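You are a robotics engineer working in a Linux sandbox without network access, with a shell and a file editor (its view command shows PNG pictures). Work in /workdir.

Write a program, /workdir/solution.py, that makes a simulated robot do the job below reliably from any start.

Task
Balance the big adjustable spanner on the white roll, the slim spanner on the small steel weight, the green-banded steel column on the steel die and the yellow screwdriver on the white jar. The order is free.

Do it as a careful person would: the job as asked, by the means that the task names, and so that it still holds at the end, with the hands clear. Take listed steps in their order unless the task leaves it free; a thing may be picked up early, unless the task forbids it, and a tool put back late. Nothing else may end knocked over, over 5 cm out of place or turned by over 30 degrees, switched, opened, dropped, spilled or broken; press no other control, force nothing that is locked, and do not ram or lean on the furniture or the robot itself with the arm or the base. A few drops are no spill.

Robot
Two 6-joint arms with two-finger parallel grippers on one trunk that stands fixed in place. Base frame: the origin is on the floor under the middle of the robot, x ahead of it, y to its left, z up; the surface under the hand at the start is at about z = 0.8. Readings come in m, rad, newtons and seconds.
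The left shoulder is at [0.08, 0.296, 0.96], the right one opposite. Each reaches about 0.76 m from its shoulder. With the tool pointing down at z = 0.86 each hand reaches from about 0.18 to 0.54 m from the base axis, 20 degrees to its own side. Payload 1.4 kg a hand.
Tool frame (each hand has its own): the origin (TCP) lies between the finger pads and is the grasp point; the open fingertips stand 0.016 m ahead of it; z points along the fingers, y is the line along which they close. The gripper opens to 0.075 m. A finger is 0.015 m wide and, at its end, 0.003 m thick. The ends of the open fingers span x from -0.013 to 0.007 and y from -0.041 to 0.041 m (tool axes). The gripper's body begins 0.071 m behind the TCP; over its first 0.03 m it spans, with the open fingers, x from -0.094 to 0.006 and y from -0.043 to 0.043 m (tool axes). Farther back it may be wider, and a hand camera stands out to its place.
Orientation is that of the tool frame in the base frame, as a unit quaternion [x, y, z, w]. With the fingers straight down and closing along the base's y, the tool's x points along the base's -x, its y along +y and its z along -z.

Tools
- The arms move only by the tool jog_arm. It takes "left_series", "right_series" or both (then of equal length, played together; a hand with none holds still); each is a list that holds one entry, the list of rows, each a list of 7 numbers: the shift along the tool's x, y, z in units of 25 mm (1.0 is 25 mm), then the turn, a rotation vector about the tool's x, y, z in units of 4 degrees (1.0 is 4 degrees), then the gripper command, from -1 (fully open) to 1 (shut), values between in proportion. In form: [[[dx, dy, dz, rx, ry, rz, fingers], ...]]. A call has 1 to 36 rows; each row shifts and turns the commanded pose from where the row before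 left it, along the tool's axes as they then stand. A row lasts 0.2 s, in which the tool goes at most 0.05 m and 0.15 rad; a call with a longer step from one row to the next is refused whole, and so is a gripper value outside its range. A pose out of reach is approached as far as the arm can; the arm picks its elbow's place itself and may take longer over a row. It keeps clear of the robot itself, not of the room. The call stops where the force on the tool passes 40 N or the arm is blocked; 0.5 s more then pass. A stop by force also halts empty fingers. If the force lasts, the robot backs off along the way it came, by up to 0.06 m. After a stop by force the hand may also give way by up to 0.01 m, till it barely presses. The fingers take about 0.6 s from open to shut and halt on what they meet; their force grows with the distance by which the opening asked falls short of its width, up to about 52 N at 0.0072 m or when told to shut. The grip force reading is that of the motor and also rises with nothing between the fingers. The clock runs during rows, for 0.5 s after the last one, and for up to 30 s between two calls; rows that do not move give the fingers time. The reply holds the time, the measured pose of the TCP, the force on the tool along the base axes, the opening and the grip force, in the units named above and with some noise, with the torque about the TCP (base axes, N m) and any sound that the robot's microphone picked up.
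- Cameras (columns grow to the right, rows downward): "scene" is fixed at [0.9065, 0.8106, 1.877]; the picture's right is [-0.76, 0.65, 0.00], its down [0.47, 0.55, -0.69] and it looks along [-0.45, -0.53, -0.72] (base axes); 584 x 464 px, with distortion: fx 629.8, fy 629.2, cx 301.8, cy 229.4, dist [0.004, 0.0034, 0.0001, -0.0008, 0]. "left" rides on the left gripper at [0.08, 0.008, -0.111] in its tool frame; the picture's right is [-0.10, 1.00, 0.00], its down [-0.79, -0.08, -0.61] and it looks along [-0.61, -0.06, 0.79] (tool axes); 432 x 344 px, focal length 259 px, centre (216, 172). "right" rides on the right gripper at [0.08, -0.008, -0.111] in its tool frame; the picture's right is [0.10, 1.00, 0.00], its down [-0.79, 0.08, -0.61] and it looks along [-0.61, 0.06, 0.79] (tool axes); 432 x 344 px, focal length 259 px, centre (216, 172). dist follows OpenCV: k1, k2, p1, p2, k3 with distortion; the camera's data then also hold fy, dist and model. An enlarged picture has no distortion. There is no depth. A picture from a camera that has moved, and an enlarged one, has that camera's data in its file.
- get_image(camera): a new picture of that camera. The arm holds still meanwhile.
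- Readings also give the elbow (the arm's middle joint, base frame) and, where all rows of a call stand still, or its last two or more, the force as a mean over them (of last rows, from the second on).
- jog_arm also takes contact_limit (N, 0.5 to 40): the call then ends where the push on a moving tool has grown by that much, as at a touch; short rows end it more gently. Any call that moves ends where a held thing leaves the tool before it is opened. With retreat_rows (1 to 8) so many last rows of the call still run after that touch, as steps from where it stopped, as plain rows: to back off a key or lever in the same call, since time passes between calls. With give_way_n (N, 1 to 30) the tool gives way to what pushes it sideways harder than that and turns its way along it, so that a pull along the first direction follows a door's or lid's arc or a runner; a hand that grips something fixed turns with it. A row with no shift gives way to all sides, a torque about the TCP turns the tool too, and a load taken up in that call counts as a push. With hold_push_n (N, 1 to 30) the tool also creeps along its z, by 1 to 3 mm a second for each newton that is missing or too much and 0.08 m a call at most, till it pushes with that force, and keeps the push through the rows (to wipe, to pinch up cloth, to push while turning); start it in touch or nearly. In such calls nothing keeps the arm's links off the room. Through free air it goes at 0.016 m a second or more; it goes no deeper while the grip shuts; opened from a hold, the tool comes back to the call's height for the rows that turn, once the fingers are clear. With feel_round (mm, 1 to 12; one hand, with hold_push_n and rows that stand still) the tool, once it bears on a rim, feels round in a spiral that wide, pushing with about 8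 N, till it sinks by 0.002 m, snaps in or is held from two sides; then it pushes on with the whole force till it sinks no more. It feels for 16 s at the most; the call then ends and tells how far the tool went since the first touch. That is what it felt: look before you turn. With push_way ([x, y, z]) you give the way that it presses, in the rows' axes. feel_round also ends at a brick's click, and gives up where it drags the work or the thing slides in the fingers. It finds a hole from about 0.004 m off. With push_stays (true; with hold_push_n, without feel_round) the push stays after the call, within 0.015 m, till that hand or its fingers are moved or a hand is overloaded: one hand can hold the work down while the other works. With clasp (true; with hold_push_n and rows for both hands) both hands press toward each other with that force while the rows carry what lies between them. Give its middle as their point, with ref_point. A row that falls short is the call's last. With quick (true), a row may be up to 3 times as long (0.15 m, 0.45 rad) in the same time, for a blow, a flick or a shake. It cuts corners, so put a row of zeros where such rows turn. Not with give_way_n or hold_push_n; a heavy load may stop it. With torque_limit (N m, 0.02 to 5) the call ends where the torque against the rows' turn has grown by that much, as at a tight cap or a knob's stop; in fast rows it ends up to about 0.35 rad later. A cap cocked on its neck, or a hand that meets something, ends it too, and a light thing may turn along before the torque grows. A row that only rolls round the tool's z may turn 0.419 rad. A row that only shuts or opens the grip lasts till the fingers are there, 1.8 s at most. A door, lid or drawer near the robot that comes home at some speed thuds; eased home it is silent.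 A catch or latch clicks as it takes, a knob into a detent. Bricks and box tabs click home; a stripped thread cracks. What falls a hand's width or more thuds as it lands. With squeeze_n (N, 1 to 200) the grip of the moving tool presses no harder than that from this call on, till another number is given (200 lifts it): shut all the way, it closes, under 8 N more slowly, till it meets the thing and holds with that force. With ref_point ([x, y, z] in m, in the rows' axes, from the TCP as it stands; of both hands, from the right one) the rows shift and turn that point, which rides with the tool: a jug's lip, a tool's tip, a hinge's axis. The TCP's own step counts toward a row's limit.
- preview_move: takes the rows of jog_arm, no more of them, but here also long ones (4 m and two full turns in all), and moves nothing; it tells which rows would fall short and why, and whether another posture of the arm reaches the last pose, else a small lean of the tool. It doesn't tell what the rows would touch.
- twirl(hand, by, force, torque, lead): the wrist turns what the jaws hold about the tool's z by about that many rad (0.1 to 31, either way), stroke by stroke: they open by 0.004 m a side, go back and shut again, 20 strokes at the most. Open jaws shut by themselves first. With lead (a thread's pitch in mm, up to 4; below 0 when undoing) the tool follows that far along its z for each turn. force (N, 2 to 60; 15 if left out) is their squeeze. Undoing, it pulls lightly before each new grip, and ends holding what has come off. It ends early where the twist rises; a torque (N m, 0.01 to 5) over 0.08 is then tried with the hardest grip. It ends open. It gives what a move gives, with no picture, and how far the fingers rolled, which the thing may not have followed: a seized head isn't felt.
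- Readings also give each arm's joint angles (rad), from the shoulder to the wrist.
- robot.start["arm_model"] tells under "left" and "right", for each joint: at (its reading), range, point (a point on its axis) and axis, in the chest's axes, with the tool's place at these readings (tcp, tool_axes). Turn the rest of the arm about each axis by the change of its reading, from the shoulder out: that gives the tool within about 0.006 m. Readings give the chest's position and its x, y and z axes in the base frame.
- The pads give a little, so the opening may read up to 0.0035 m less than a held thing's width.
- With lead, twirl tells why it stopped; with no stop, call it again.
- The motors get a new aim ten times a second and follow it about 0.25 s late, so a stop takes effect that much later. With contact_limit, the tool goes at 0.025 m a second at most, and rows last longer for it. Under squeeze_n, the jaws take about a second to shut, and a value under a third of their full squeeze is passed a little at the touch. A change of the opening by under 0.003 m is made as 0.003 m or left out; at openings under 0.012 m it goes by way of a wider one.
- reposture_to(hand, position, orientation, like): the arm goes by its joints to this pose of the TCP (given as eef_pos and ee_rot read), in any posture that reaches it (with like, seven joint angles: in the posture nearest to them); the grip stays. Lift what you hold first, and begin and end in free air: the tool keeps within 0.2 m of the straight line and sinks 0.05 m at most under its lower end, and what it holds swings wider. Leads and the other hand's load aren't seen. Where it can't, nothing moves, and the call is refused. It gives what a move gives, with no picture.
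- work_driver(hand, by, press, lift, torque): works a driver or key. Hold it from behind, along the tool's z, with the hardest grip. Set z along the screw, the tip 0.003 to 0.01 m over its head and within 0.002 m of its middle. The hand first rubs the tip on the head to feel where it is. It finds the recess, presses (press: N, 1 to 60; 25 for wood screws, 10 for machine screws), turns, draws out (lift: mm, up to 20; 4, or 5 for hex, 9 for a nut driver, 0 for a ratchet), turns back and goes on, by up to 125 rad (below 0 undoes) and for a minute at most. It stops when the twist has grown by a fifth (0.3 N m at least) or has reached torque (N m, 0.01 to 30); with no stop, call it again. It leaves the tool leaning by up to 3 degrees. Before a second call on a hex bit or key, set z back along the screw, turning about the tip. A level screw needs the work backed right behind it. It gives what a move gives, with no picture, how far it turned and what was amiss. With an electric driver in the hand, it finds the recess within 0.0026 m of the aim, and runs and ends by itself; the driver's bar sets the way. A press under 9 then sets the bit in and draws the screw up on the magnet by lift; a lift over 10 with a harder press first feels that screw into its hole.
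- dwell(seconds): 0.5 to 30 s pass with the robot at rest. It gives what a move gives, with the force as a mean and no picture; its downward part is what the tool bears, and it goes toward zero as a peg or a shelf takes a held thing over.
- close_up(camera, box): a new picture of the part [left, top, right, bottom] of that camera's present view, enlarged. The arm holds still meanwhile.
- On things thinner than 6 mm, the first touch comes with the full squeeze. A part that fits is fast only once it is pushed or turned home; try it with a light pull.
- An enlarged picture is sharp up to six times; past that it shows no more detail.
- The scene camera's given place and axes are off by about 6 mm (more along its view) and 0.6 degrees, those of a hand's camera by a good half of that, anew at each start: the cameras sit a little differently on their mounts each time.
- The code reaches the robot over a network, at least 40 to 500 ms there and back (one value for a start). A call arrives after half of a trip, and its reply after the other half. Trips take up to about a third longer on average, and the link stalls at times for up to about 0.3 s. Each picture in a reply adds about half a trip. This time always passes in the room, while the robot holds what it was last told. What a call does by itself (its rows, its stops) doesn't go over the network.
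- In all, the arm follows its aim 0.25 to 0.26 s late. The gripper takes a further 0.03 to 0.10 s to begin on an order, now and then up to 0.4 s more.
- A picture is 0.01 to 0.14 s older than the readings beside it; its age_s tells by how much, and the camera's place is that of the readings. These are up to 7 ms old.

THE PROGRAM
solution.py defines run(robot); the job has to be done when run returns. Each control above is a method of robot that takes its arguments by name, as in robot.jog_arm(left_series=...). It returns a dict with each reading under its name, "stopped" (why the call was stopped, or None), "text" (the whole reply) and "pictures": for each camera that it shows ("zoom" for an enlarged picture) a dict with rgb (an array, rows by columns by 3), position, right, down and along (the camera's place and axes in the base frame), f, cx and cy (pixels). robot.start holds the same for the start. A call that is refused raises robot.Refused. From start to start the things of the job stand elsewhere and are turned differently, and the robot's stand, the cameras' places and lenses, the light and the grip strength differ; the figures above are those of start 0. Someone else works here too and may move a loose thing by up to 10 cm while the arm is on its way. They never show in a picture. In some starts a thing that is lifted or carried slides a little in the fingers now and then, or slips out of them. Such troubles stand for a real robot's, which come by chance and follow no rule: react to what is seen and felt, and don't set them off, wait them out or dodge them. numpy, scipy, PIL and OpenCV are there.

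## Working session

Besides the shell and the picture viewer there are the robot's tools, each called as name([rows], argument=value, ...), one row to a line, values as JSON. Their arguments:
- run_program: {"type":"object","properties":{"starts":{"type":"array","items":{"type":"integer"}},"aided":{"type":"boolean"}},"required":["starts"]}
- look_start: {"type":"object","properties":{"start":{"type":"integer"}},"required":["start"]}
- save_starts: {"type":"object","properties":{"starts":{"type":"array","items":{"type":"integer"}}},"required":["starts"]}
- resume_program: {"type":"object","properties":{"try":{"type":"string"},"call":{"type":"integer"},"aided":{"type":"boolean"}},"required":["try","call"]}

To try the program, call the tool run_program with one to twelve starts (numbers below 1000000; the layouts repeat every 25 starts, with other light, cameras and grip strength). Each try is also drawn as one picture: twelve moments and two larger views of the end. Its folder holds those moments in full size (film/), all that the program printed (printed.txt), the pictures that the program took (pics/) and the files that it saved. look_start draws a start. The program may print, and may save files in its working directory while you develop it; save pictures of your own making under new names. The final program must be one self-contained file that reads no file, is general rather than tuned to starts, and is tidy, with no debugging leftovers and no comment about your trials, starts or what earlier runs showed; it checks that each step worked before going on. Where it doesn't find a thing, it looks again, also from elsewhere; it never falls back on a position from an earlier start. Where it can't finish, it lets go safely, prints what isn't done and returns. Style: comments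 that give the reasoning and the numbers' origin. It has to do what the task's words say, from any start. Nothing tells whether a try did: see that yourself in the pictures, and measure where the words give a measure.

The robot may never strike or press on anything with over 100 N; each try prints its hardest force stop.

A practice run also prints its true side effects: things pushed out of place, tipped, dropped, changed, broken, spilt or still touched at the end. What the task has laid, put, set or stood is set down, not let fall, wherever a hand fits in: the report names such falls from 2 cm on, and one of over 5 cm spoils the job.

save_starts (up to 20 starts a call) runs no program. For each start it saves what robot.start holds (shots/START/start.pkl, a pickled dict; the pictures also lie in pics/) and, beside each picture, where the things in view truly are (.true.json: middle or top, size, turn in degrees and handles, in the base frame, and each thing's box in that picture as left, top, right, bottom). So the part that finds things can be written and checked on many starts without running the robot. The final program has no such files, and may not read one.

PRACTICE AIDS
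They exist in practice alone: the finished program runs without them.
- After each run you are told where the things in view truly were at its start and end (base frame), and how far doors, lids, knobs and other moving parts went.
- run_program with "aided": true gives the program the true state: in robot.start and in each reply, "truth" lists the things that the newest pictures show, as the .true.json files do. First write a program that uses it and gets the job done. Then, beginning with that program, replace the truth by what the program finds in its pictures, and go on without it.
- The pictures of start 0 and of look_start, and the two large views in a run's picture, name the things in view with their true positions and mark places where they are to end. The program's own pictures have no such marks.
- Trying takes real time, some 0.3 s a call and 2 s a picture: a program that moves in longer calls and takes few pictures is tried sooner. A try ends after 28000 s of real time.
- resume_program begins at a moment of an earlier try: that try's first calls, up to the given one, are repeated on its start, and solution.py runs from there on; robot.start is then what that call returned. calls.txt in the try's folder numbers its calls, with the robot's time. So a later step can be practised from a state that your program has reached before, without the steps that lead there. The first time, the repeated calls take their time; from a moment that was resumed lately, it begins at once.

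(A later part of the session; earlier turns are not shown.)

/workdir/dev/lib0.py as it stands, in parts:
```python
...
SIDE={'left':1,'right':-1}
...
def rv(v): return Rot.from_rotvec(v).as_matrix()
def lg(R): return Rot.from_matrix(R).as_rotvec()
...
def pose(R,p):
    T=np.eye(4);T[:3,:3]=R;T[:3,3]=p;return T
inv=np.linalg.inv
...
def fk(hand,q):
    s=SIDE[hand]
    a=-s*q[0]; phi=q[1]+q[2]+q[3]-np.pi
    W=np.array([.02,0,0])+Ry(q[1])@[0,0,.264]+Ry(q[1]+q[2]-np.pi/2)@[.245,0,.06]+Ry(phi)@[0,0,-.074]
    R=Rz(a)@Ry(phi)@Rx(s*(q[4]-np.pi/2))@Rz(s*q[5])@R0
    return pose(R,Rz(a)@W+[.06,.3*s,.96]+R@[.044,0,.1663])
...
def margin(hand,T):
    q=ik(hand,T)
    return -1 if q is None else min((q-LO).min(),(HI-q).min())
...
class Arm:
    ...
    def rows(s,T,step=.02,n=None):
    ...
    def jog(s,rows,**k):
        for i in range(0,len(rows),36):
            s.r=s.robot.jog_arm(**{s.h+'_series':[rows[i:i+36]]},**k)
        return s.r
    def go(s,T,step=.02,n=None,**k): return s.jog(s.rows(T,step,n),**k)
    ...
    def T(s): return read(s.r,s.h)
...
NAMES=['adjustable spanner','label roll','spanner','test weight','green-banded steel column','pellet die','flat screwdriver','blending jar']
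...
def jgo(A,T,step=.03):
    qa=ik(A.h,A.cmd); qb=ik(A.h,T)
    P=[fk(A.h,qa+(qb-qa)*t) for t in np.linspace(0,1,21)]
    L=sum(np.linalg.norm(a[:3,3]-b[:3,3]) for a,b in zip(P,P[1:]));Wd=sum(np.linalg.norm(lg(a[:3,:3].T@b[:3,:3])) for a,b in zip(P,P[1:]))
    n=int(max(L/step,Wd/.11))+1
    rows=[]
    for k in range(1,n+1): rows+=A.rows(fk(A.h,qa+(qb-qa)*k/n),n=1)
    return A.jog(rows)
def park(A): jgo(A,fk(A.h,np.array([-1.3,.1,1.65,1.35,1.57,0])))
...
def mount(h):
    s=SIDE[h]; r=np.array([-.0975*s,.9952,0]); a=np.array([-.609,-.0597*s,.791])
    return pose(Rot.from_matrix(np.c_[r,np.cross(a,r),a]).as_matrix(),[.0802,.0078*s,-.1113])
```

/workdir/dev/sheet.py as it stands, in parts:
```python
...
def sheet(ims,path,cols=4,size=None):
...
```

View /workdir/start0/pics/000_scene.png

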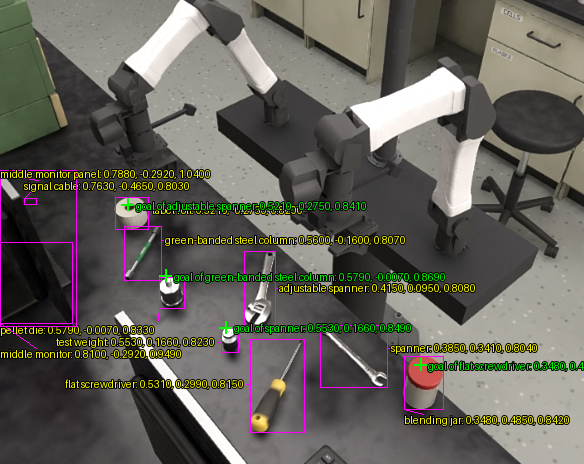

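```bash
cd /workdir; cat > dev/tab2.py <<'E'
import json,glob,numpy as np
N=['adjustable spanner','label roll','spanner','test weight','green-banded steel column','pellet die','flat screwdriver','blending jar']
for s in range(25):
    tr={}
    for f in glob.glob(f'shots/{s}/pics/*.true.json'):
        d=json.load(open(f))
        d=d if isinstance(d,list) else d.get('things',d)
        for t in d: tr[t['name']]=t
    print(f'{s:2d}',' | '.join((f"{tr[n]['centre'][0]:.2f},{tr[n]['centre'][1]:+.2f}"+(f",{tr[n]['yaw']:4.0f}" if i%2==0 else '')) if n in tr else '   ??   ' for i,n in enumerate(N)))
print([tr[n] for n in N if n in tr])
E
python3 dev/tab2.py; ls runs/006_start4 runs/006_start4/*|head -30
```

```text
 0 0.41,+0.10,  43 | 0.52,-0.28 | 0.39,+0.34,  91 | 0.55,+0.17 | 0.56,-0.16,  34 | 0.58,-0.01 | 0.53,+0.30,-153 | 0.35,+0.48
 1 0.39,-0.15,   0 | 0.36,-0.28 | 0.39,+0.20, -81 | 0.53,+0.15 | 0.60,-0.22,  37 | 0.60,-0.04 | 0.59,+0.20, -90 | 0.39,+0.37
 2 0.40,-0.06,  85 | 0.37,-0.27 | 0.44,+0.28,  51 | 0.51,+0.17 | 0.56,-0.04, -98 | 0.49,-0.04 | 0.60,+0.23,  81 | 0.44,+0.50
 3 0.37,-0.04, -72 | 0.37,-0.30 | 0.36,+0.17,-127 | 0.54,+0.06 | 0.57,-0.01,-170 | 0.52,-0.10 | 0.54,+0.25, -90 | 0.41,+0.40
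 4 0.32,-0.39, 102 | 0.51,-0.60 | 0.42,-0.02, -22 | 0.46,-0.14 | 0.51,-0.41,-178 | 0.44,-0.32 | 0.54,-0.03, -90 | 0.45,+0.09
 5 0.31,-0.39,  73 | 0.43,-0.63 | 0.34,-0.09,-113 | 0.44,-0.03 | 0.46,-0.43,  11 | 0.45,-0.36 | 0.54,+0.05, -96 | 0.38,+0.08
 6 0.40,-0.16, -73 | 0.41,-0.49 | 0.44,+0.03, -21 | 0.45,+0.11 | 0.54,-0.30, -62 | 0.52,-0.16 | 0.59,+0.21,  -7 | 0.38,+0.21
 7 0.36,-0.24,  75 | 0.41,-0.51 | 0.50,-0.10,  94 | 0.56,-0.04 | 0.55,-0.41, 119 | 0.46,-0.29 | 0.59,+0.12,  -2 | 0.50,+0.05
 8 0.40,-0.25, -72 | 0.49,-0.53 | 0.41,-0.04,  79 | 0.48,-0.05 | 0.55,-0.38,  -8 | 0.51,-0.26 | 0.60,-0.01,-105 | 0.50,+0.31
 9 0.35,-0.22,  -3 | 0.46,-0.45 | 0.34,+0.15,-158 | 0.37,+0.07 | 0.51,-0.05,   1 | 0.55,-0.12 | 0.52,+0.16,-103 | 0.41,+0.26
10 0.32,-0.15,  75 | 0.32,-0.46 | 0.31,+0.10, -73 | 0.42,+0.10 | 0.49,-0.24,-165 | 0.42,-0.15 | 0.54,+0.24, 108 | 0.39,+0.27
11 0.43,-0.06,  89 | 0.54,-0.29 | 0.47,+0.22,  89 | 0.60,+0.20 | 0.59,+0.10,   0 | 0.55,+0.00 | 0.59,+0.35, -84 | 0.42,+0.43
12 0.36,-0.17, -96 | 0.38,-0.42 | 0.36,+0.28,-104 | 0.56,+0.12 | 0.56,-0.11,  81 | 0.46,-0.05 | 0.52,+0.23, 148 | 0.43,+0.44
13 0.33,-0.28,  89 | 0.51,-0.50 | 0.36,-0.01, -99 | 0.45,-0.04 | 0.52,-0.33,   5 | 0.41,-0.24 | 0.56,-0.04,  83 | 0.45,+0.11
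14 0.41,-0.10, -87 | 0.45,-0.41 | 0.51,+0.06, -85 | 0.64,+0.10 | 0.63,-0.18, 177 | 0.49,-0.10 | 0.56,+0.22,-154 | 0.40,+0.42
15 0.34,-0.25, -96 | 0.36,-0.47 | 0.40,-0.03, 165 | 0.43,-0.11 | 0.56,-0.37,  31 | 0.59,-0.20 | 0.61,-0.02,  30 | 0.50,+0.23
16 0.46,-0.32, -30 | 0.38,-0.58 | 0.41,-0.01, -78 | 0.49,-0.02 | 0.58,-0.45, -10 | 0.46,-0.20 | 0.57,-0.10,  77 | 0.37,+0.15
17 0.44,-0.19,   2 | 0.38,-0.28 | 0.35,+0.20,  67 | 0.44,+0.09 | 0.54,+0.01,-144 | 0.40,-0.10 | 0.54,+0.17, 163 | 0.42,+0.46
18 0.38,-0.22,  93 | 0.44,-0.52 | 0.37,-0.01,  57 | 0.54,-0.12 | 0.56,-0.36,-175 | 0.52,-0.28 | 0.56,-0.04,-173 | 0.51,+0.14
19 0.35,-0.20,  95 | 0.36,-0.38 | 0.40,-0.04,-162 | 0.48,+0.08 | 0.53,-0.24,   9 | 0.48,-0.15 | 0.60,+0.07,  98 | 0.49,+0.17
20 0.38,-0.32,  86 | 0.34,-0.53 | 0.35,-0.06,-100 | 0.47,+0.02 | 0.56,-0.37,-129 | 0.53,-0.15 | 0.55,+0.17,  47 | 0.42,+0.32
21 0.42,-0.10,-104 | 0.56,-0.40 | 0.42,+0.14, -99 | 0.48,+0.11 | 0.62,-0.23, 171 | 0.57,-0.12 | 0.55,+0.14, 101 | 0.40,+0.35
22 0.35,-0.20,  74 | 0.35,-0.52 | 0.44,+0.04, 139 | 0.47,-0.09 | 0.57,-0.20,  76 | 0.56,-0.36 | 0.59,+0.06, 115 | 0.51,+0.29
23 0.38,-0.24,-102 | 0.35,-0.43 | 0.47,+0.01,  15 | 0.34,+0.09 | 0.56,-0.22, 118 | 0.49,-0.09 | 0.56,+0.24, -88 | 0.46,+0.26
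24 0.36,-0.25, -64 | 0.40,-0.44 | 0.45,-0.06, 174 | 0.57,+0.01 | 0.53,-0.36,  64 | 0.51,-0.23 | 0.62,+0.14, -14 | 0.49,+0.28
[{'name': 'adjustable spanner', 'centre': [0.365, -0.252, 0.808], 'size': [0.208, 0.056, 0.015], 'yaw': -64.0, 'tilt': 0, 'foot_top_z': [0.8, 0.815], 'handles': [[0.349, -0.218, 0.805]], 'box': [0, 116, 42, 155]}, {'name': 'label roll', 'centre': [0.396, -0.444, 0.82], 'size': [0.068, 0.068, 0.04], 'yaw': 167.0, 'tilt': 0, 'foot_top_z': [0.8, 0.84]}, {'name': 'spanner', 'centre': [0.454, -0.058, 0.804], 'size': [0.174, 0.03, 0.009], 'yaw': 174.0, 'tilt': 1, 'foot_top_z': [0.798, 0.809], 'handles': [[0.453, -0.057, 0.804]], 'box': [119, 147, 139, 168]}, {'name': 'test weight', 'centre': [0.566, 0.011, 0.823], 'size': [0.03, 0.03, 0.046], 'yaw': 138.0, 'tilt': 0, 'foot_top_z': [0.8, 0.846], 'box': [177, 231, 195, 261]}, {'name': 'green-banded steel column', 'centre': [0.526, -0.363, 0.807], 'size': [0.156, 0.012, 0.014], 'yaw': 64.0, 'tilt': 0, 'foot_top_z': [0.8, 0.813], 'box': [0, 236, 21, 247]}, {'name': 'pellet die', 'centre': [0.505, -0.231, 0.833], 'size': [0.048, 0.048, 0.066], 'yaw': 54.0, 'tilt': 0, 'foot_top_z': [0.8, 0.866], 'box': [16, 210, 60, 253]}, {'name': 'flat screwdriver', 'centre': [0.617, 0.143, 0.815], 'size': [0.214, 0.034, 0.031], 'yaw': -14.0, 'tilt': 0, 'foot_top_z': [0.8, 0.831], 'handles': [[0.558, 0.157, 0.815]], 'box': [243, 216, 283, 278]}, {'name': 'blending jar', 'centre': [0.495, 0.278, 0.842], 'size': [0.062, 0.062, 0.085], 'yaw': -129.0, 'tilt': 0, 'foot_top_z': [0.8, 0.885], 'box': [331, 190, 385, 240]}]
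runs/006_start4/calls.txt
runs/006_start4/film.png
runs/006_start4/log.pkl
runs/006_start4/printed.txt
runs/006_start4/solution.py

runs/006_start4:
calls.txt
film
film.png
log.pkl
pics
printed.txt
solution.py

runs/006_start4/film:
00_0s.png
01_6s.png
02_6s.png
03_12s.png
04_20s.png
05_25s.png
06_37s.png
07_43s.png
08_50s.png
09_57s.png
10_66s.png
11_66s.png

runs/006_start4/pics:
```

```bash
cd /workdir; cat dev/t2.py; cat dev/sheet.py; cat dev/refine.py | head -70; cat runs/006_start4/calls.txt | head -8 | cut -c1-300
```

```text
import sys,pickle,time; sys.path.insert(0,'dev')
from vis0 import *
from sheet import *
import lib0
np.set_printoptions(precision=1,suppress=True,linewidth=200,formatter={'float':lambda x:'%6.1f'%x})
def fingermask(v,h):
    m=np.zeros((v.h,v.w),'u1')
    L=np.array([(150,140),(158,150),(160,262),(290,255),(283,128),(292,130),(432,255),(432,344),(0,344),(0,275)])
    if h=='right': L=np.array([(155,132),(162,150),(160,262),(282,268),(284,140),(292,140),(432,275),(432,344),(0,344),(0,262)])
    cv2.fillPoly(m,[L],1); return cv2.dilate(m,np.ones((13,13),'u1'))
out=[]
for s in map(int,sys.argv[1:]):
    L=pickle.load(open(f'runs/006_start{s}/log.pkl','rb')); ims=[]
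    for h,n,r in L:
        if h!='scene' and h in r['pictures']:
            v=View(r['pictures'][h]); mask=fingermask(v,h)
            items=[(MODELS[t['name']],true_pose(t)) for t in r['truth'] if t['name'] in MODELS]
            res=[]
            for T in register(v,v.T,items,mask)[:3]:
                cam=Body(v.T,.02,5); cam.T=T
                obs=[Body(To,[.0004,.0004,.0003],.4) for m,To in items]
                q=fit([(v,cam,m,o,mask) for (m,_),o in zip(items,obs)],[4,3,3,2,2,1.5,1,1,.7,.5,.5,.3,.3])
                res.append((sum(q),cam,obs,q))
            _,cam,obs,q=max(res,key=lambda x:x[0])
            Tr=v.T@inv(lib0.mount(h)); Tt=cam.T@inv(v.T)@Tr
            print(s,h,n[:8].ljust(8),'tcp',(Tt[:3,3]-Tr[:3,3])*1000,'rot world',np.degrees(lg(Tt[:3,:3]@Tr[:3,:3].T)),'tool',np.degrees(lg(Tr[:3,:3].T@Tt[:3,:3])),np.degrees(lib0.ik(h,Tr)).round().astype(int),'%d %.1f'%(sum(x>.2 for x in q),sum(q)))
            out.append((s,h,n,Tr,Tt,v.T,cam.T,lib0.ik(h,Tr),q))
            ims.append(draw(v,[(cam.T,m,o.T,mask) for (m,_),o in zip(items,obs)]))
    sheet(ims,f'viz/reg{s}.png',4)
pickle.dump(out,open('dev/reg.pkl','wb'))
import cv2,numpy as np
def sheet(ims,path,cols=4,size=None):
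    size=size or (max(i.shape[1] for i in ims),max(i.shape[0] for i in ims))
    rows=(len(ims)+cols-1)//cols
    S=np.zeros((rows*size[1],cols*size[0],3),np.uint8)
    for k,im in enumerate(ims):
        s=min(size[0]/im.shape[1],size[1]/im.shape[0])
        if abs(s-1)>.02: im=cv2.resize(im,None,fx=s,fy=s,interpolation=cv2.INTER_AREA if s<1 else cv2.INTER_CUBIC)
        im=im[:size[1],:size[0]]
        S[(k//cols)*size[1]:(k//cols)*size[1]+im.shape[0],(k%cols)*size[0]:(k%cols)*size[0]+im.shape[1]]=im
    cv2.imwrite(path,S[...,::-1])
import sys,pickle,time; sys.path.insert(0,'dev')
from vis0 import *
from sheet import *
import lib0
np.set_printoptions(precision=2,suppress=True,linewidth=200)
exec(open('dev/t2.py').read().split("out=[]")[0].split("import lib0")[1].split("\n",2)[2])
reg=pickle.load(open('dev/reg.pkl','rb'))
def zmask(full,z,h):
    m=fingermask(full,h); k=z.f/full.f
    return cv2.warpAffine(m,np.array([[k,0,z.c[0]-k*full.c[0]],[0,k,z.c[1]-k*full.c[1]]]),(z.w,z.h),flags=cv2.INTER_NEAREST)
obs={n:[] for n in MODELS}
for s in [3,4,6,11,17]:
    L=pickle.load(open(f'runs/006_start{s}/log.pkl','rb')) if s!=3 else [('scene',n,r) for n,r in zip([t['name'] for t in pickle.load(open('runs/004_start3/log.pkl','rb'))[0]['truth']] and lib0.NAMES,pickle.load(open('runs/004_start3/log.pkl','rb')))]
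    for k,(h,n,r) in enumerate(L):
        if not n or 'zoom' not in r['pictures'] or not lib0.truth(r,n): continue
        v=View(r['pictures']['zoom']); m=MODELS[n]; t=lib0.truth(r,n); To=true_pose(t); y=np.radians(t['yaw'])
        if h=='scene':
            c=search(v,v.T,m,To[:2,3]-.03,To[:2,3]+.03,y+np.radians([-1.5,0,1.5]) if m.rest else [0],step=.001,keep=3); res=[]
            for _,T in c:
                cam=Body(v.T,1e-6,1e-4); ob=Body(T,.006,[.5,.5,2])
                res.append((fit([(v,cam,m,ob,None)],[1.5,1,1,.7,.5,.5,.3,.3])[0],cam,ob))
            q,cam,ob=max(res,key=lambda x:x[0]); mask=None
        else:
            Tc=[x for x in reg if x[:3]==(s,h,n)][-1][6]; mask=zmask(View(L[k-1][2]['pictures'][h]),v,h)
            cam=Body(Tc,1e-6,1e-4); ob=Body(To,.003,1)
            q=fit([(v,cam,m,ob,mask)],[2,1.5,1,1,.7,.5,.5,.3,.3])[0]
        obs[n].append((v,cam,ob,mask))
for n,m in MODELS.items():
    pars=[]
    for p in m.parts:
        for nm in ('profile','outline','half'):
            if hasattr(p,nm):
                A=getattr(p,nm)
                pass
                pars+=[(A,i) for i in np.ndindex(A.shape)]
    x0=np.array([A[i] for A,i in pars])
    sig=np.full(len(x0),1.)
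    if not m.rest:
        sig[1]=.01; sig[-1]=.01 if n!='label roll' else sig[-1]
    for it,sp in enumerate([1,.7,.7,.5,.5,.35,.3]):
        N=len(pars); H=np.diag(1/sig**2)*4; g=-H@(np.array([A[i] for A,i in pars])-x0); qs=[]
        for v,cam,ob,mask in obs[n]:
            qs.append(fit([(v,cam,m,ob,mask)],[sp,sp])[0])
            eye=at(inv(ob.T),cam.T[:3,3]); P,D,W=m.edges(eye,True); k=W>0
            X,C,uv,nn,Wt,ok=seen_edges(v,cam.T,m,ob.T,mask)
            spread=max(1,sp*v.f*MM/np.median(C[:,2])); off,w=nearest_edges(v,uv,nn,spread)
            a=v.f/C[:,2:]*np.c_[nn,-(nn*C[:,:2]).sum(1)/C[:,2]]@cam.T[:3,:3].T
            J=[]
            for A,i in pars:
                A[i]+=1e-4; P2=np.concatenate([p.edges(eye/MM)[0] for p in m.parts])*MM; A[i]-=1e-4
                J.append(np.clip((((P2-P)[k][ok]@ob.T[:3,:3].T)*a).sum(1)/1e-4,-20,20))
            J=np.array(J).T; Jo=np.c_[a,np.cross(X-ob.T[:3,3],a)]; wt=w*Wt/spread**2
            Hoo=Jo.T@(Jo*wt[:,None])+ob.info; Hpo=J.T@(Jo*wt[:,None]); go=Jo.T@(wt*off)-ob.info@ob.error()
            H+=J.T@(J*wt[:,None])-Hpo@np.linalg.solve(Hoo,Hpo.T); g+=J.T@(wt*off)-Hpo@np.linalg.solve(Hoo,go)
        d=np.linalg.solve(H,g)
        for (A,i),x in zip(pars,d): A[i]+=x
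        for p in m.parts:
            if hasattr(p,'profile'):
                for j in range(1,len(p.profile)): p.profile[j,1]=max(p.profile[j,1],p.profile[j-1,1]+.01)
        if it in(0,6): print(n,np.array(qs))
    for p in m.parts:
        print('   ',[tuple(round(float(x),1) for x in r) for r in (p.profile if hasattr(p,'profile') else p.outline)],getattr(p,'half',''))
    sheet([draw(v,[(cam.T,m,ob.T,mask)]) for v,cam,ob,mask in obs[n]],'viz/m_%s.png'%n.replace(' ','_'),3,(584,464))
1 3.0 s jog_arm
2 6.0 s jog_arm
3 6.1 s get_image
4 6.2 s close_up
5 6.3 s close_up
6 6.5 s close_up
7 6.6 s close_up
8 6.8 s close_up
```

View /workdir/viz/reg6.png

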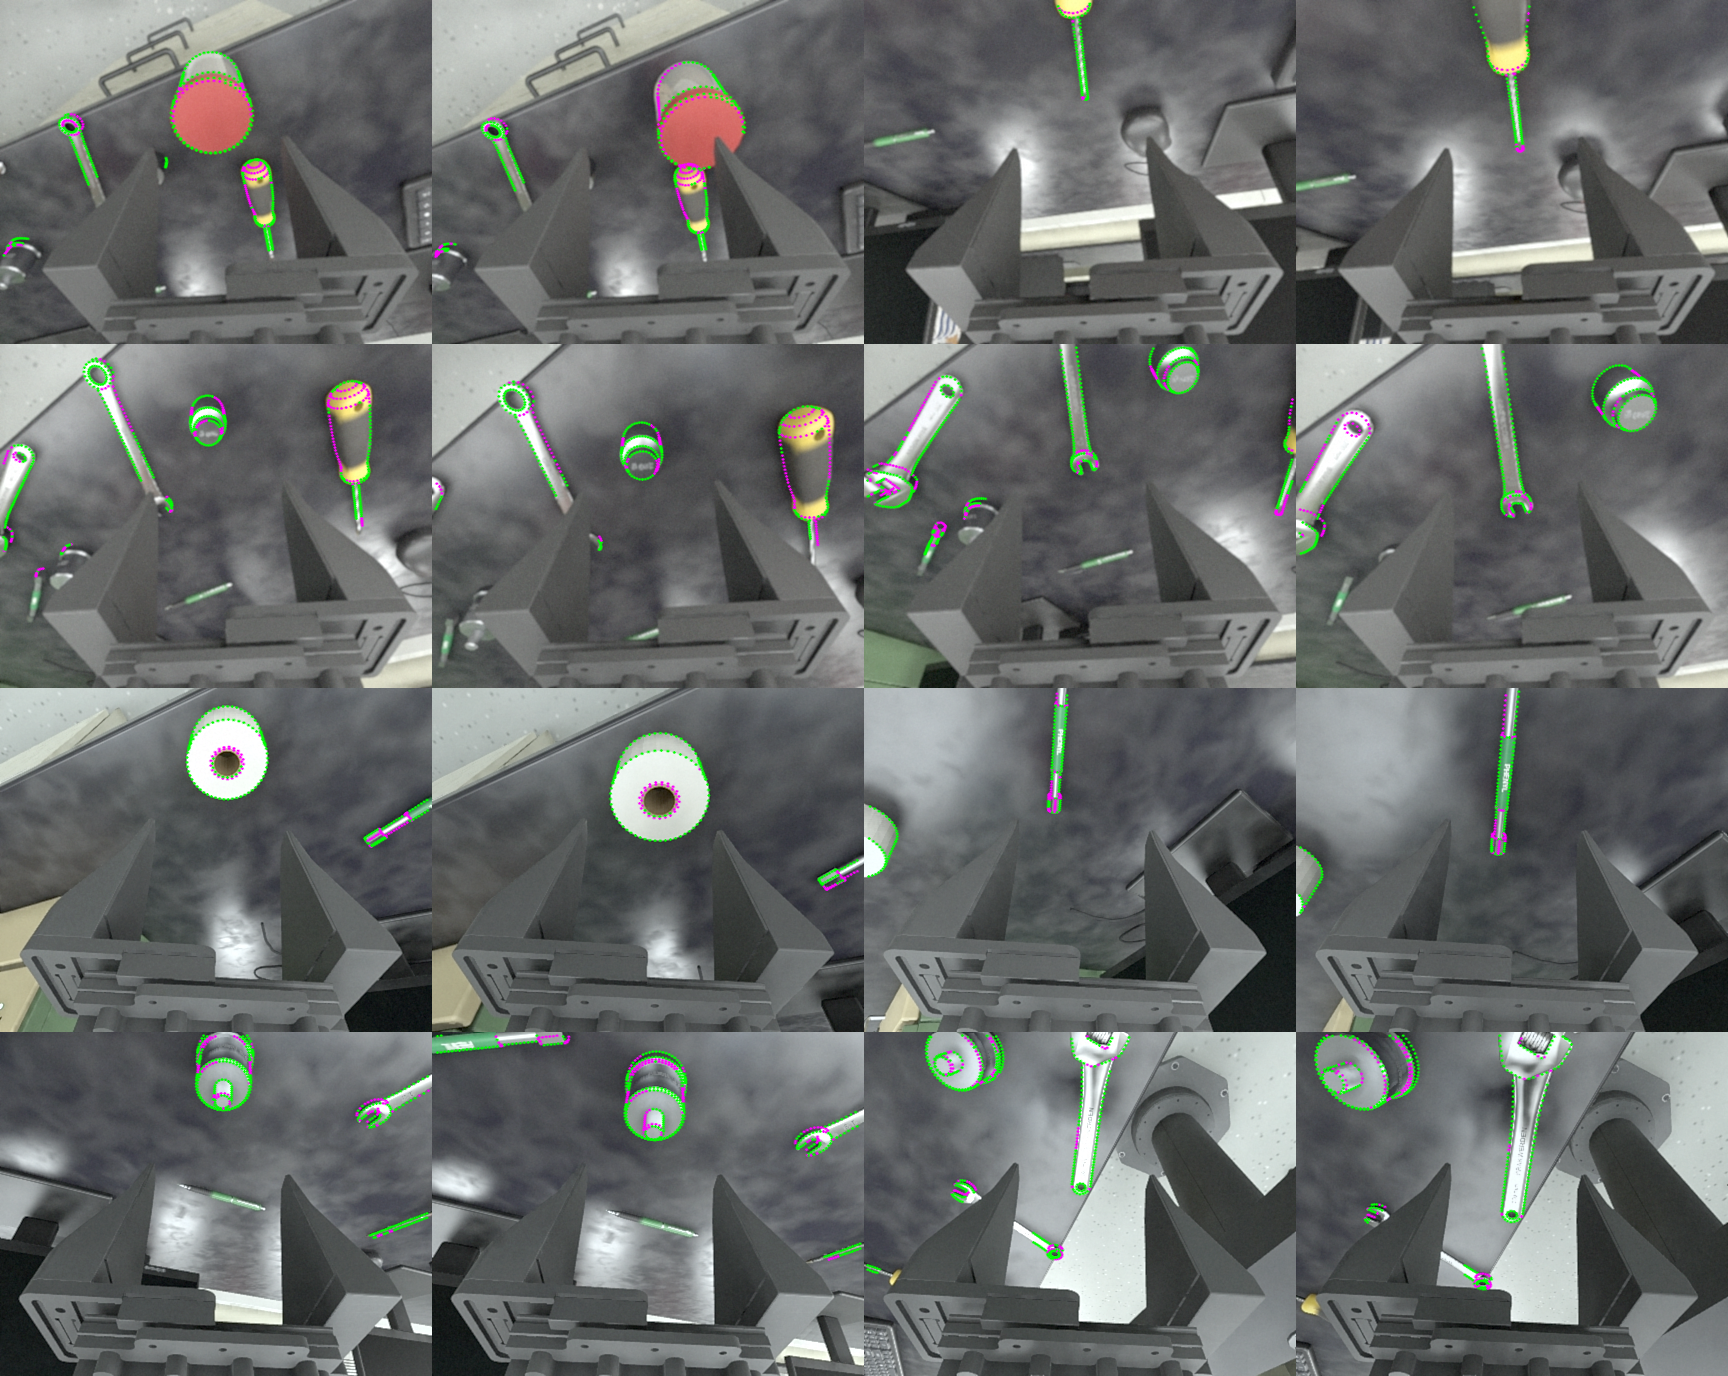

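```bash
cd /workdir; cat > dev/t3.py <<'E'
import sys,pickle; sys.path.insert(0,'dev')
from lib0 import *
from scipy.optimize import least_squares
np.set_printoptions(precision=1,suppress=True,linewidth=200,formatter={'float':lambda x:'%6.1f'%x})
reg=pickle.load(open('dev/reg.pkl','rb'))
for s in (4,6,11,17):
  for h in SIDE:
    D=[x for x in reg if x[0]==s and x[1]==h and sum(x[8])>.45]
    if len(D)<4: continue
    def res(p,prior=True):
        out=[]
        for _,_,n,Tr,Tt,Cr,Ct,q,ql in D:
            C=fk(h,q+p[:6])@inv(fk(h,q))@Cr@pose(rv(p[9:12]),p[6:9])
            P=np.array([0,0,.2,1])
            out.append(np.r_[(inv(C)@Ct@P-P)[:3]*1000,np.degrees(lg(C[:3,:3].T@Ct[:3,:3]))/.5])
        return np.r_[np.ravel(out),p[:6]/.03,p[6:9]/.003,p[9:]/.006] if prior else np.array(out)*[1,1,1,.5,.5,.5]
    r=least_squares(res,np.zeros(12),loss='soft_l1')
    print(s,h,len(D),'dq deg',np.degrees(r.x[:6]),'mount',r.x[6:9]*1000,np.degrees(r.x[9:]))
    print('    rms',np.sqrt((res(r.x,False)**2).mean(0)),' max',abs(res(r.x,False)).max(0))
E
python3 dev/t3.py
```

```text
4 right 14 dq deg [   0.1    0.4   -1.1    0.2    0.2    1.6] mount [  -7.0   -9.0   -0.1] [  -1.2    0.3    1.1]
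    rms [   2.1    1.3    3.4    1.5    1.1    0.8]  max [   5.2    3.5    8.5    3.3    3.1    2.3]
6 left 8 dq deg [   0.9    0.1   -0.5    1.5    1.4   -0.6] mount [   3.7   -0.9   -0.4] [  -0.0    0.1    0.0]
    rms [   1.6    3.3    6.5    0.6    0.5    0.8]  max [   3.0    8.9   18.1    1.3    1.1    1.6]
6 right 8 dq deg [   0.5   -3.2    3.4   -2.4    0.4   -0.1] mount [  -5.8    0.9    2.6] [   0.4   -0.4   -0.1]
    rms [   1.9    2.9    2.7    1.4    0.6    0.4]  max [   4.0    3.8    5.7    3.0    1.0    0.7]
11 left 12 dq deg [   0.3    2.7   -4.5    4.2    1.1   -2.3] mount [  -3.4    0.1    0.2] [   0.5    0.1    0.2]
    rms [   5.4    3.4    1.5    1.2    1.5    0.8]  max [   9.8    6.2    2.4    2.8    4.2    2.4]
11 right 4 dq deg [  -0.9    6.1   -8.2    4.7    0.7   -0.0] mount [   2.5    0.2   -9.2] [   1.4    1.3    0.2]
    rms [   0.8    2.0    0.8    0.6    0.9    0.2]  max [   1.0    3.2    1.5    0.8    1.3    0.3]
17 left 10 dq deg [  -0.4    0.5   -0.9    1.4   -0.4    0.3] mount [  -1.0    4.3    1.9] [   0.6    0.0    0.0]
    rms [   3.1    1.0    3.6    2.3    0.6    0.3]  max [   6.4    2.1    7.9    4.6    1.0    0.6]
17 right 6 dq deg [  -0.3   -0.3    0.6   -1.6   -0.3   -0.3] mount [  -1.5   -0.9    0.1] [  -0.2   -0.1   -0.0]
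    rms [   1.3    0.5    0.7    0.3    0.3    0.2]  max [   2.1    0.9    1.3    0.5    0.6    0.4]
```

```bash
cd /workdir; cat > dev/exp3.py <<'E'
def run(robot):
    st=robot.start; log=[]; rng=np.random.default_rng(1)
    arms={h:Arm(robot,h) for h in SIDE}
    for A in arms.values(): park(A)
    r=robot.get_image(camera='scene'); log.append(('scene',None,None,r))
    tr={t['name']:t for t in r['truth']+st['truth'] if t['name'] in NAMES}
    P=np.array([t['centre'] for t in tr.values()])
    for h,A in arms.items():
        for g in (1,.2,-1):
            A.g=g; A.jog(A.rows(A.cmd,n=5))
            log.append((h,'finger',A.r,robot.get_image(camera=h)))
            log.append((h,'fingerz',A.r,robot.close_up(camera=h,box=[120,105,320,264])))
        C=[]
        while len(C)<3000:
            q=rng.uniform([-.5,0,.7,-.3,1.2,-1.8],[.9,1.2,2.2,1.45,1.95,1.8]); T=fk(h,q)
            if not(.95<T[2,3]<1.02 and .3<T[0,3]<.6 and T[2,2]<-.8): continue
            c=inv(T@mount(h)); X=P@c[:3,:3].T+c[:3,3]; uv=259*X[:,:2]/X[:,2:]+[216,172]
            n=((X[:,2]>.05)&(X[:,2]<.45)&(uv[:,0]>30)&(uv[:,0]<400)&(uv[:,1]>25)&(uv[:,1]<190)).sum()
            C.append((n,q))
        C.sort(key=lambda c:-c[0]); C=[c[1] for c in C[:400]]
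        S=[C[0]]
        for _ in range(9): S.append(max(C,key=lambda q:min(np.linalg.norm((q-s)*[1,1,1,1,1,.5]) for s in S)))
        S.sort(key=lambda q:q[5])
        jgo(A,fk(h,np.array([0,.3,1.4,1.2,1.57,0])))
        for k,q in enumerate(S):
            T=fk(h,q); jgo(A,T); log.append((h,k,A.r,robot.get_image(camera=h)))
            for d in ([0,0,-.03],[.02,.02,0]):
                T2=pose(T[:3,:3],T[:3,3]+np.array(d)*[-1,1,1])
                if margin(h,T2)>0: A.go(T2); log.append((h,k,A.r,robot.get_image(camera=h)))
        jgo(A,fk(h,np.array([0,.3,1.4,1.2,1.57,0]))); park(A)
    pickle.dump(log,open('log.pkl','wb'))
E
cat dev/lib0.py dev/exp3.py > solution.py
```

```text
(no output)
```

run_program(starts=[3,19,10], aided=true)

```text
start 3: the program ran to its end; ended at 205 s after 147 calls; force stops 0; side effects: none; picture: runs/007_start3/film.png
truly, at the start (base frame, m): adjustable spanner middle [0.366, -0.04, 0.808], turned -72.0 degrees; label roll middle [0.368, -0.298, 0.82], turned 60.0 degrees; spanner middle [0.36, 0.167, 0.804], turned -127.0 degrees; test weight middle [0.542, 0.061, 0.823], turned 46.0 degrees; green-banded steel column middle [0.574, -0.012, 0.807], turned -170.0 degrees; pellet die middle [0.519, -0.097, 0.833], turned 155.0 degrees; flat screwdriver middle [0.544, 0.247, 0.815], turned -90.0 degrees; blending jar middle [0.409, 0.395, 0.842], turned -66.0 degrees; columns drawer middle [0.5, 0.1, 0.622], slid to 0.0 (shut 0.0, open 0.38)
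truly, at the end (base frame, m): adjustable spanner middle [0.366, -0.04, 0.808], turned -72.0 degrees; label roll middle [0.368, -0.298, 0.82], turned 60.0 degrees; spanner middle [0.36, 0.167, 0.804], turned -127.0 degrees; test weight middle [0.542, 0.061, 0.823], turned 46.0 degrees; green-banded steel column middle [0.574, -0.012, 0.807], turned -170.0 degrees; pellet die middle [0.519, -0.097, 0.833], turned 155.0 degrees; flat screwdriver middle [0.544, 0.247, 0.815], turned -90.0 degrees; blending jar middle [0.409, 0.395, 0.842], turned -66.0 degrees
truly, parts that move: columns drawer slides from 0 (shut) to 380 (open) mm: 0 at the start, 0 to 0 on the way, 0 at the end; left monitor panel turns from -4 (shut) to 18 (open) degrees: -0.1 at the start, -0.1 to -0.1 on the way, -0.1 at the end; middle monitor panel turns from -4 (shut) to 18 (open) degrees: -0.1 at the start, -0.1 to -0.1 on the way, -0.1 at the end

start 19: the program ran to its end; ended at 205 s after 147 calls; force stops 0; side effects: none; picture: runs/007_start19/film.png
truly, at the start (base frame, m): adjustable spanner middle [0.353, -0.2, 0.808], turned 95.0 degrees; label roll middle [0.356, -0.383, 0.82], turned 29.0 degrees; spanner middle [0.395, -0.036, 0.804], turned -162.0 degrees; test weight middle [0.481, 0.083, 0.823], turned -29.0 degrees; green-banded steel column middle [0.529, -0.242, 0.807], turned 9.0 degrees; pellet die middle [0.485, -0.151, 0.833], turned -106.0 degrees; flat screwdriver middle [0.604, 0.066, 0.815], turned 98.0 degrees; blending jar middle [0.491, 0.172, 0.842], turned 133.0 degrees
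truly, at the end (base frame, m): adjustable spanner middle [0.353, -0.2, 0.808], turned 95.0 degrees; label roll middle [0.356, -0.383, 0.82], turned 29.0 degrees; spanner middle [0.395, -0.036, 0.804], turned -162.0 degrees; test weight middle [0.481, 0.083, 0.823], turned -29.0 degrees; green-banded steel column middle [0.529, -0.242, 0.807], turned 9.0 degrees; pellet die middle [0.485, -0.151, 0.833], turned -106.0 degrees; flat screwdriver middle [0.604, 0.066, 0.815], turned 98.0 degrees; blending jar middle [0.491, 0.172, 0.842], turned 133.0 degrees
truly, parts that move: columns drawer slides from 0 (shut) to 380 (open) mm: 0 at the start, 0 to 0 on the way, 0 at the end; left monitor panel turns from -4 (shut) to 18 (open) degrees: -0.1 at the start, -0.1 to -0.1 on the way, -0.1 at the end; middle monitor panel turns from -4 (shut) to 18 (open) degrees: -0.1 at the start, -0.1 to -0.1 on the way, -0.1 at the end

start 10: the program ran to its end; ended at 184 s after 147 calls; force stops 0; side effects: none; picture: runs/007_start10/film.png
truly, at the start (base frame, m): adjustable spanner middle [0.324, -0.155, 0.808], turned 75.0 degrees; label roll middle [0.322, -0.461, 0.82], turned -82.0 degrees; spanner middle [0.313, 0.095, 0.804], turned -73.0 degrees; test weight middle [0.42, 0.105, 0.823], turned -40.0 degrees; green-banded steel column middle [0.494, -0.238, 0.807], turned -165.0 degrees; pellet die middle [0.421, -0.148, 0.833], turned 68.0 degrees; flat screwdriver middle [0.535, 0.245, 0.815], turned 108.0 degrees; blending jar middle [0.393, 0.266, 0.842], turned -19.0 degrees; pen middle [0.63, -0.026, 0.805], turned -90.0 degrees; columns drawer middle [0.45, 0.1, 0.622], slid to 0.0 (shut 0.0, open 0.38)
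truly, at the end (base frame, m): adjustable spanner middle [0.324, -0.155, 0.808], turned 75.0 degrees; label roll middle [0.322, -0.461, 0.82], turned -82.0 degrees; spanner middle [0.313, 0.095, 0.804], turned -73.0 degrees; test weight middle [0.42, 0.105, 0.823], turned -40.0 degrees; green-banded steel column middle [0.494, -0.238, 0.807], turned -165.0 degrees; pellet die middle [0.421, -0.148, 0.833], turned 68.0 degrees; flat screwdriver middle [0.535, 0.245, 0.815], turned 108.0 degrees; blending jar middle [0.393, 0.266, 0.842], turned -19.0 degrees
truly, parts that move: columns drawer slides from 0 (shut) to 380 (open) mm: 0 at the start, 0 to 0 on the way, 0 at the end; left monitor panel turns from -4 (shut) to 18 (open) degrees: -0.1 at the start, -0.1 to -0.1 on the way, -0.1 at the end; middle monitor panel turns from -4 (shut) to 18 (open) degrees: -0.1 at the start, -0.1 to -0.1 on the way, -0.1 at the end
```

```bash
cd /workdir; cat > dev/t4.py <<'E'
import sys,pickle; sys.path.insert(0,'dev')
from sheet import *
ims=[]
for s in (3,19):
    L=pickle.load(open(f'runs/007_start{s}/log.pkl','rb'))
    for h,k,r,p in L:
        if k=='fingerz' and (s==3 or h=='left'): ims.append(p['pictures']['zoom']['rgb']); print(h,r[h+'_grip_width'],r[h+'_grip_force'])
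sheet(ims,'viz/a.png',3,(540,430))
E
python3 dev/t4.py
```

```text
left 0.0 34.9
left 0.0301 0.1
left 0.0747 0.1
right 0.0 39.3
right 0.0301 0.0
right 0.0747 0.0
left 0.0 40.1
left 0.0301 0.1
left 0.0749 0.0
```

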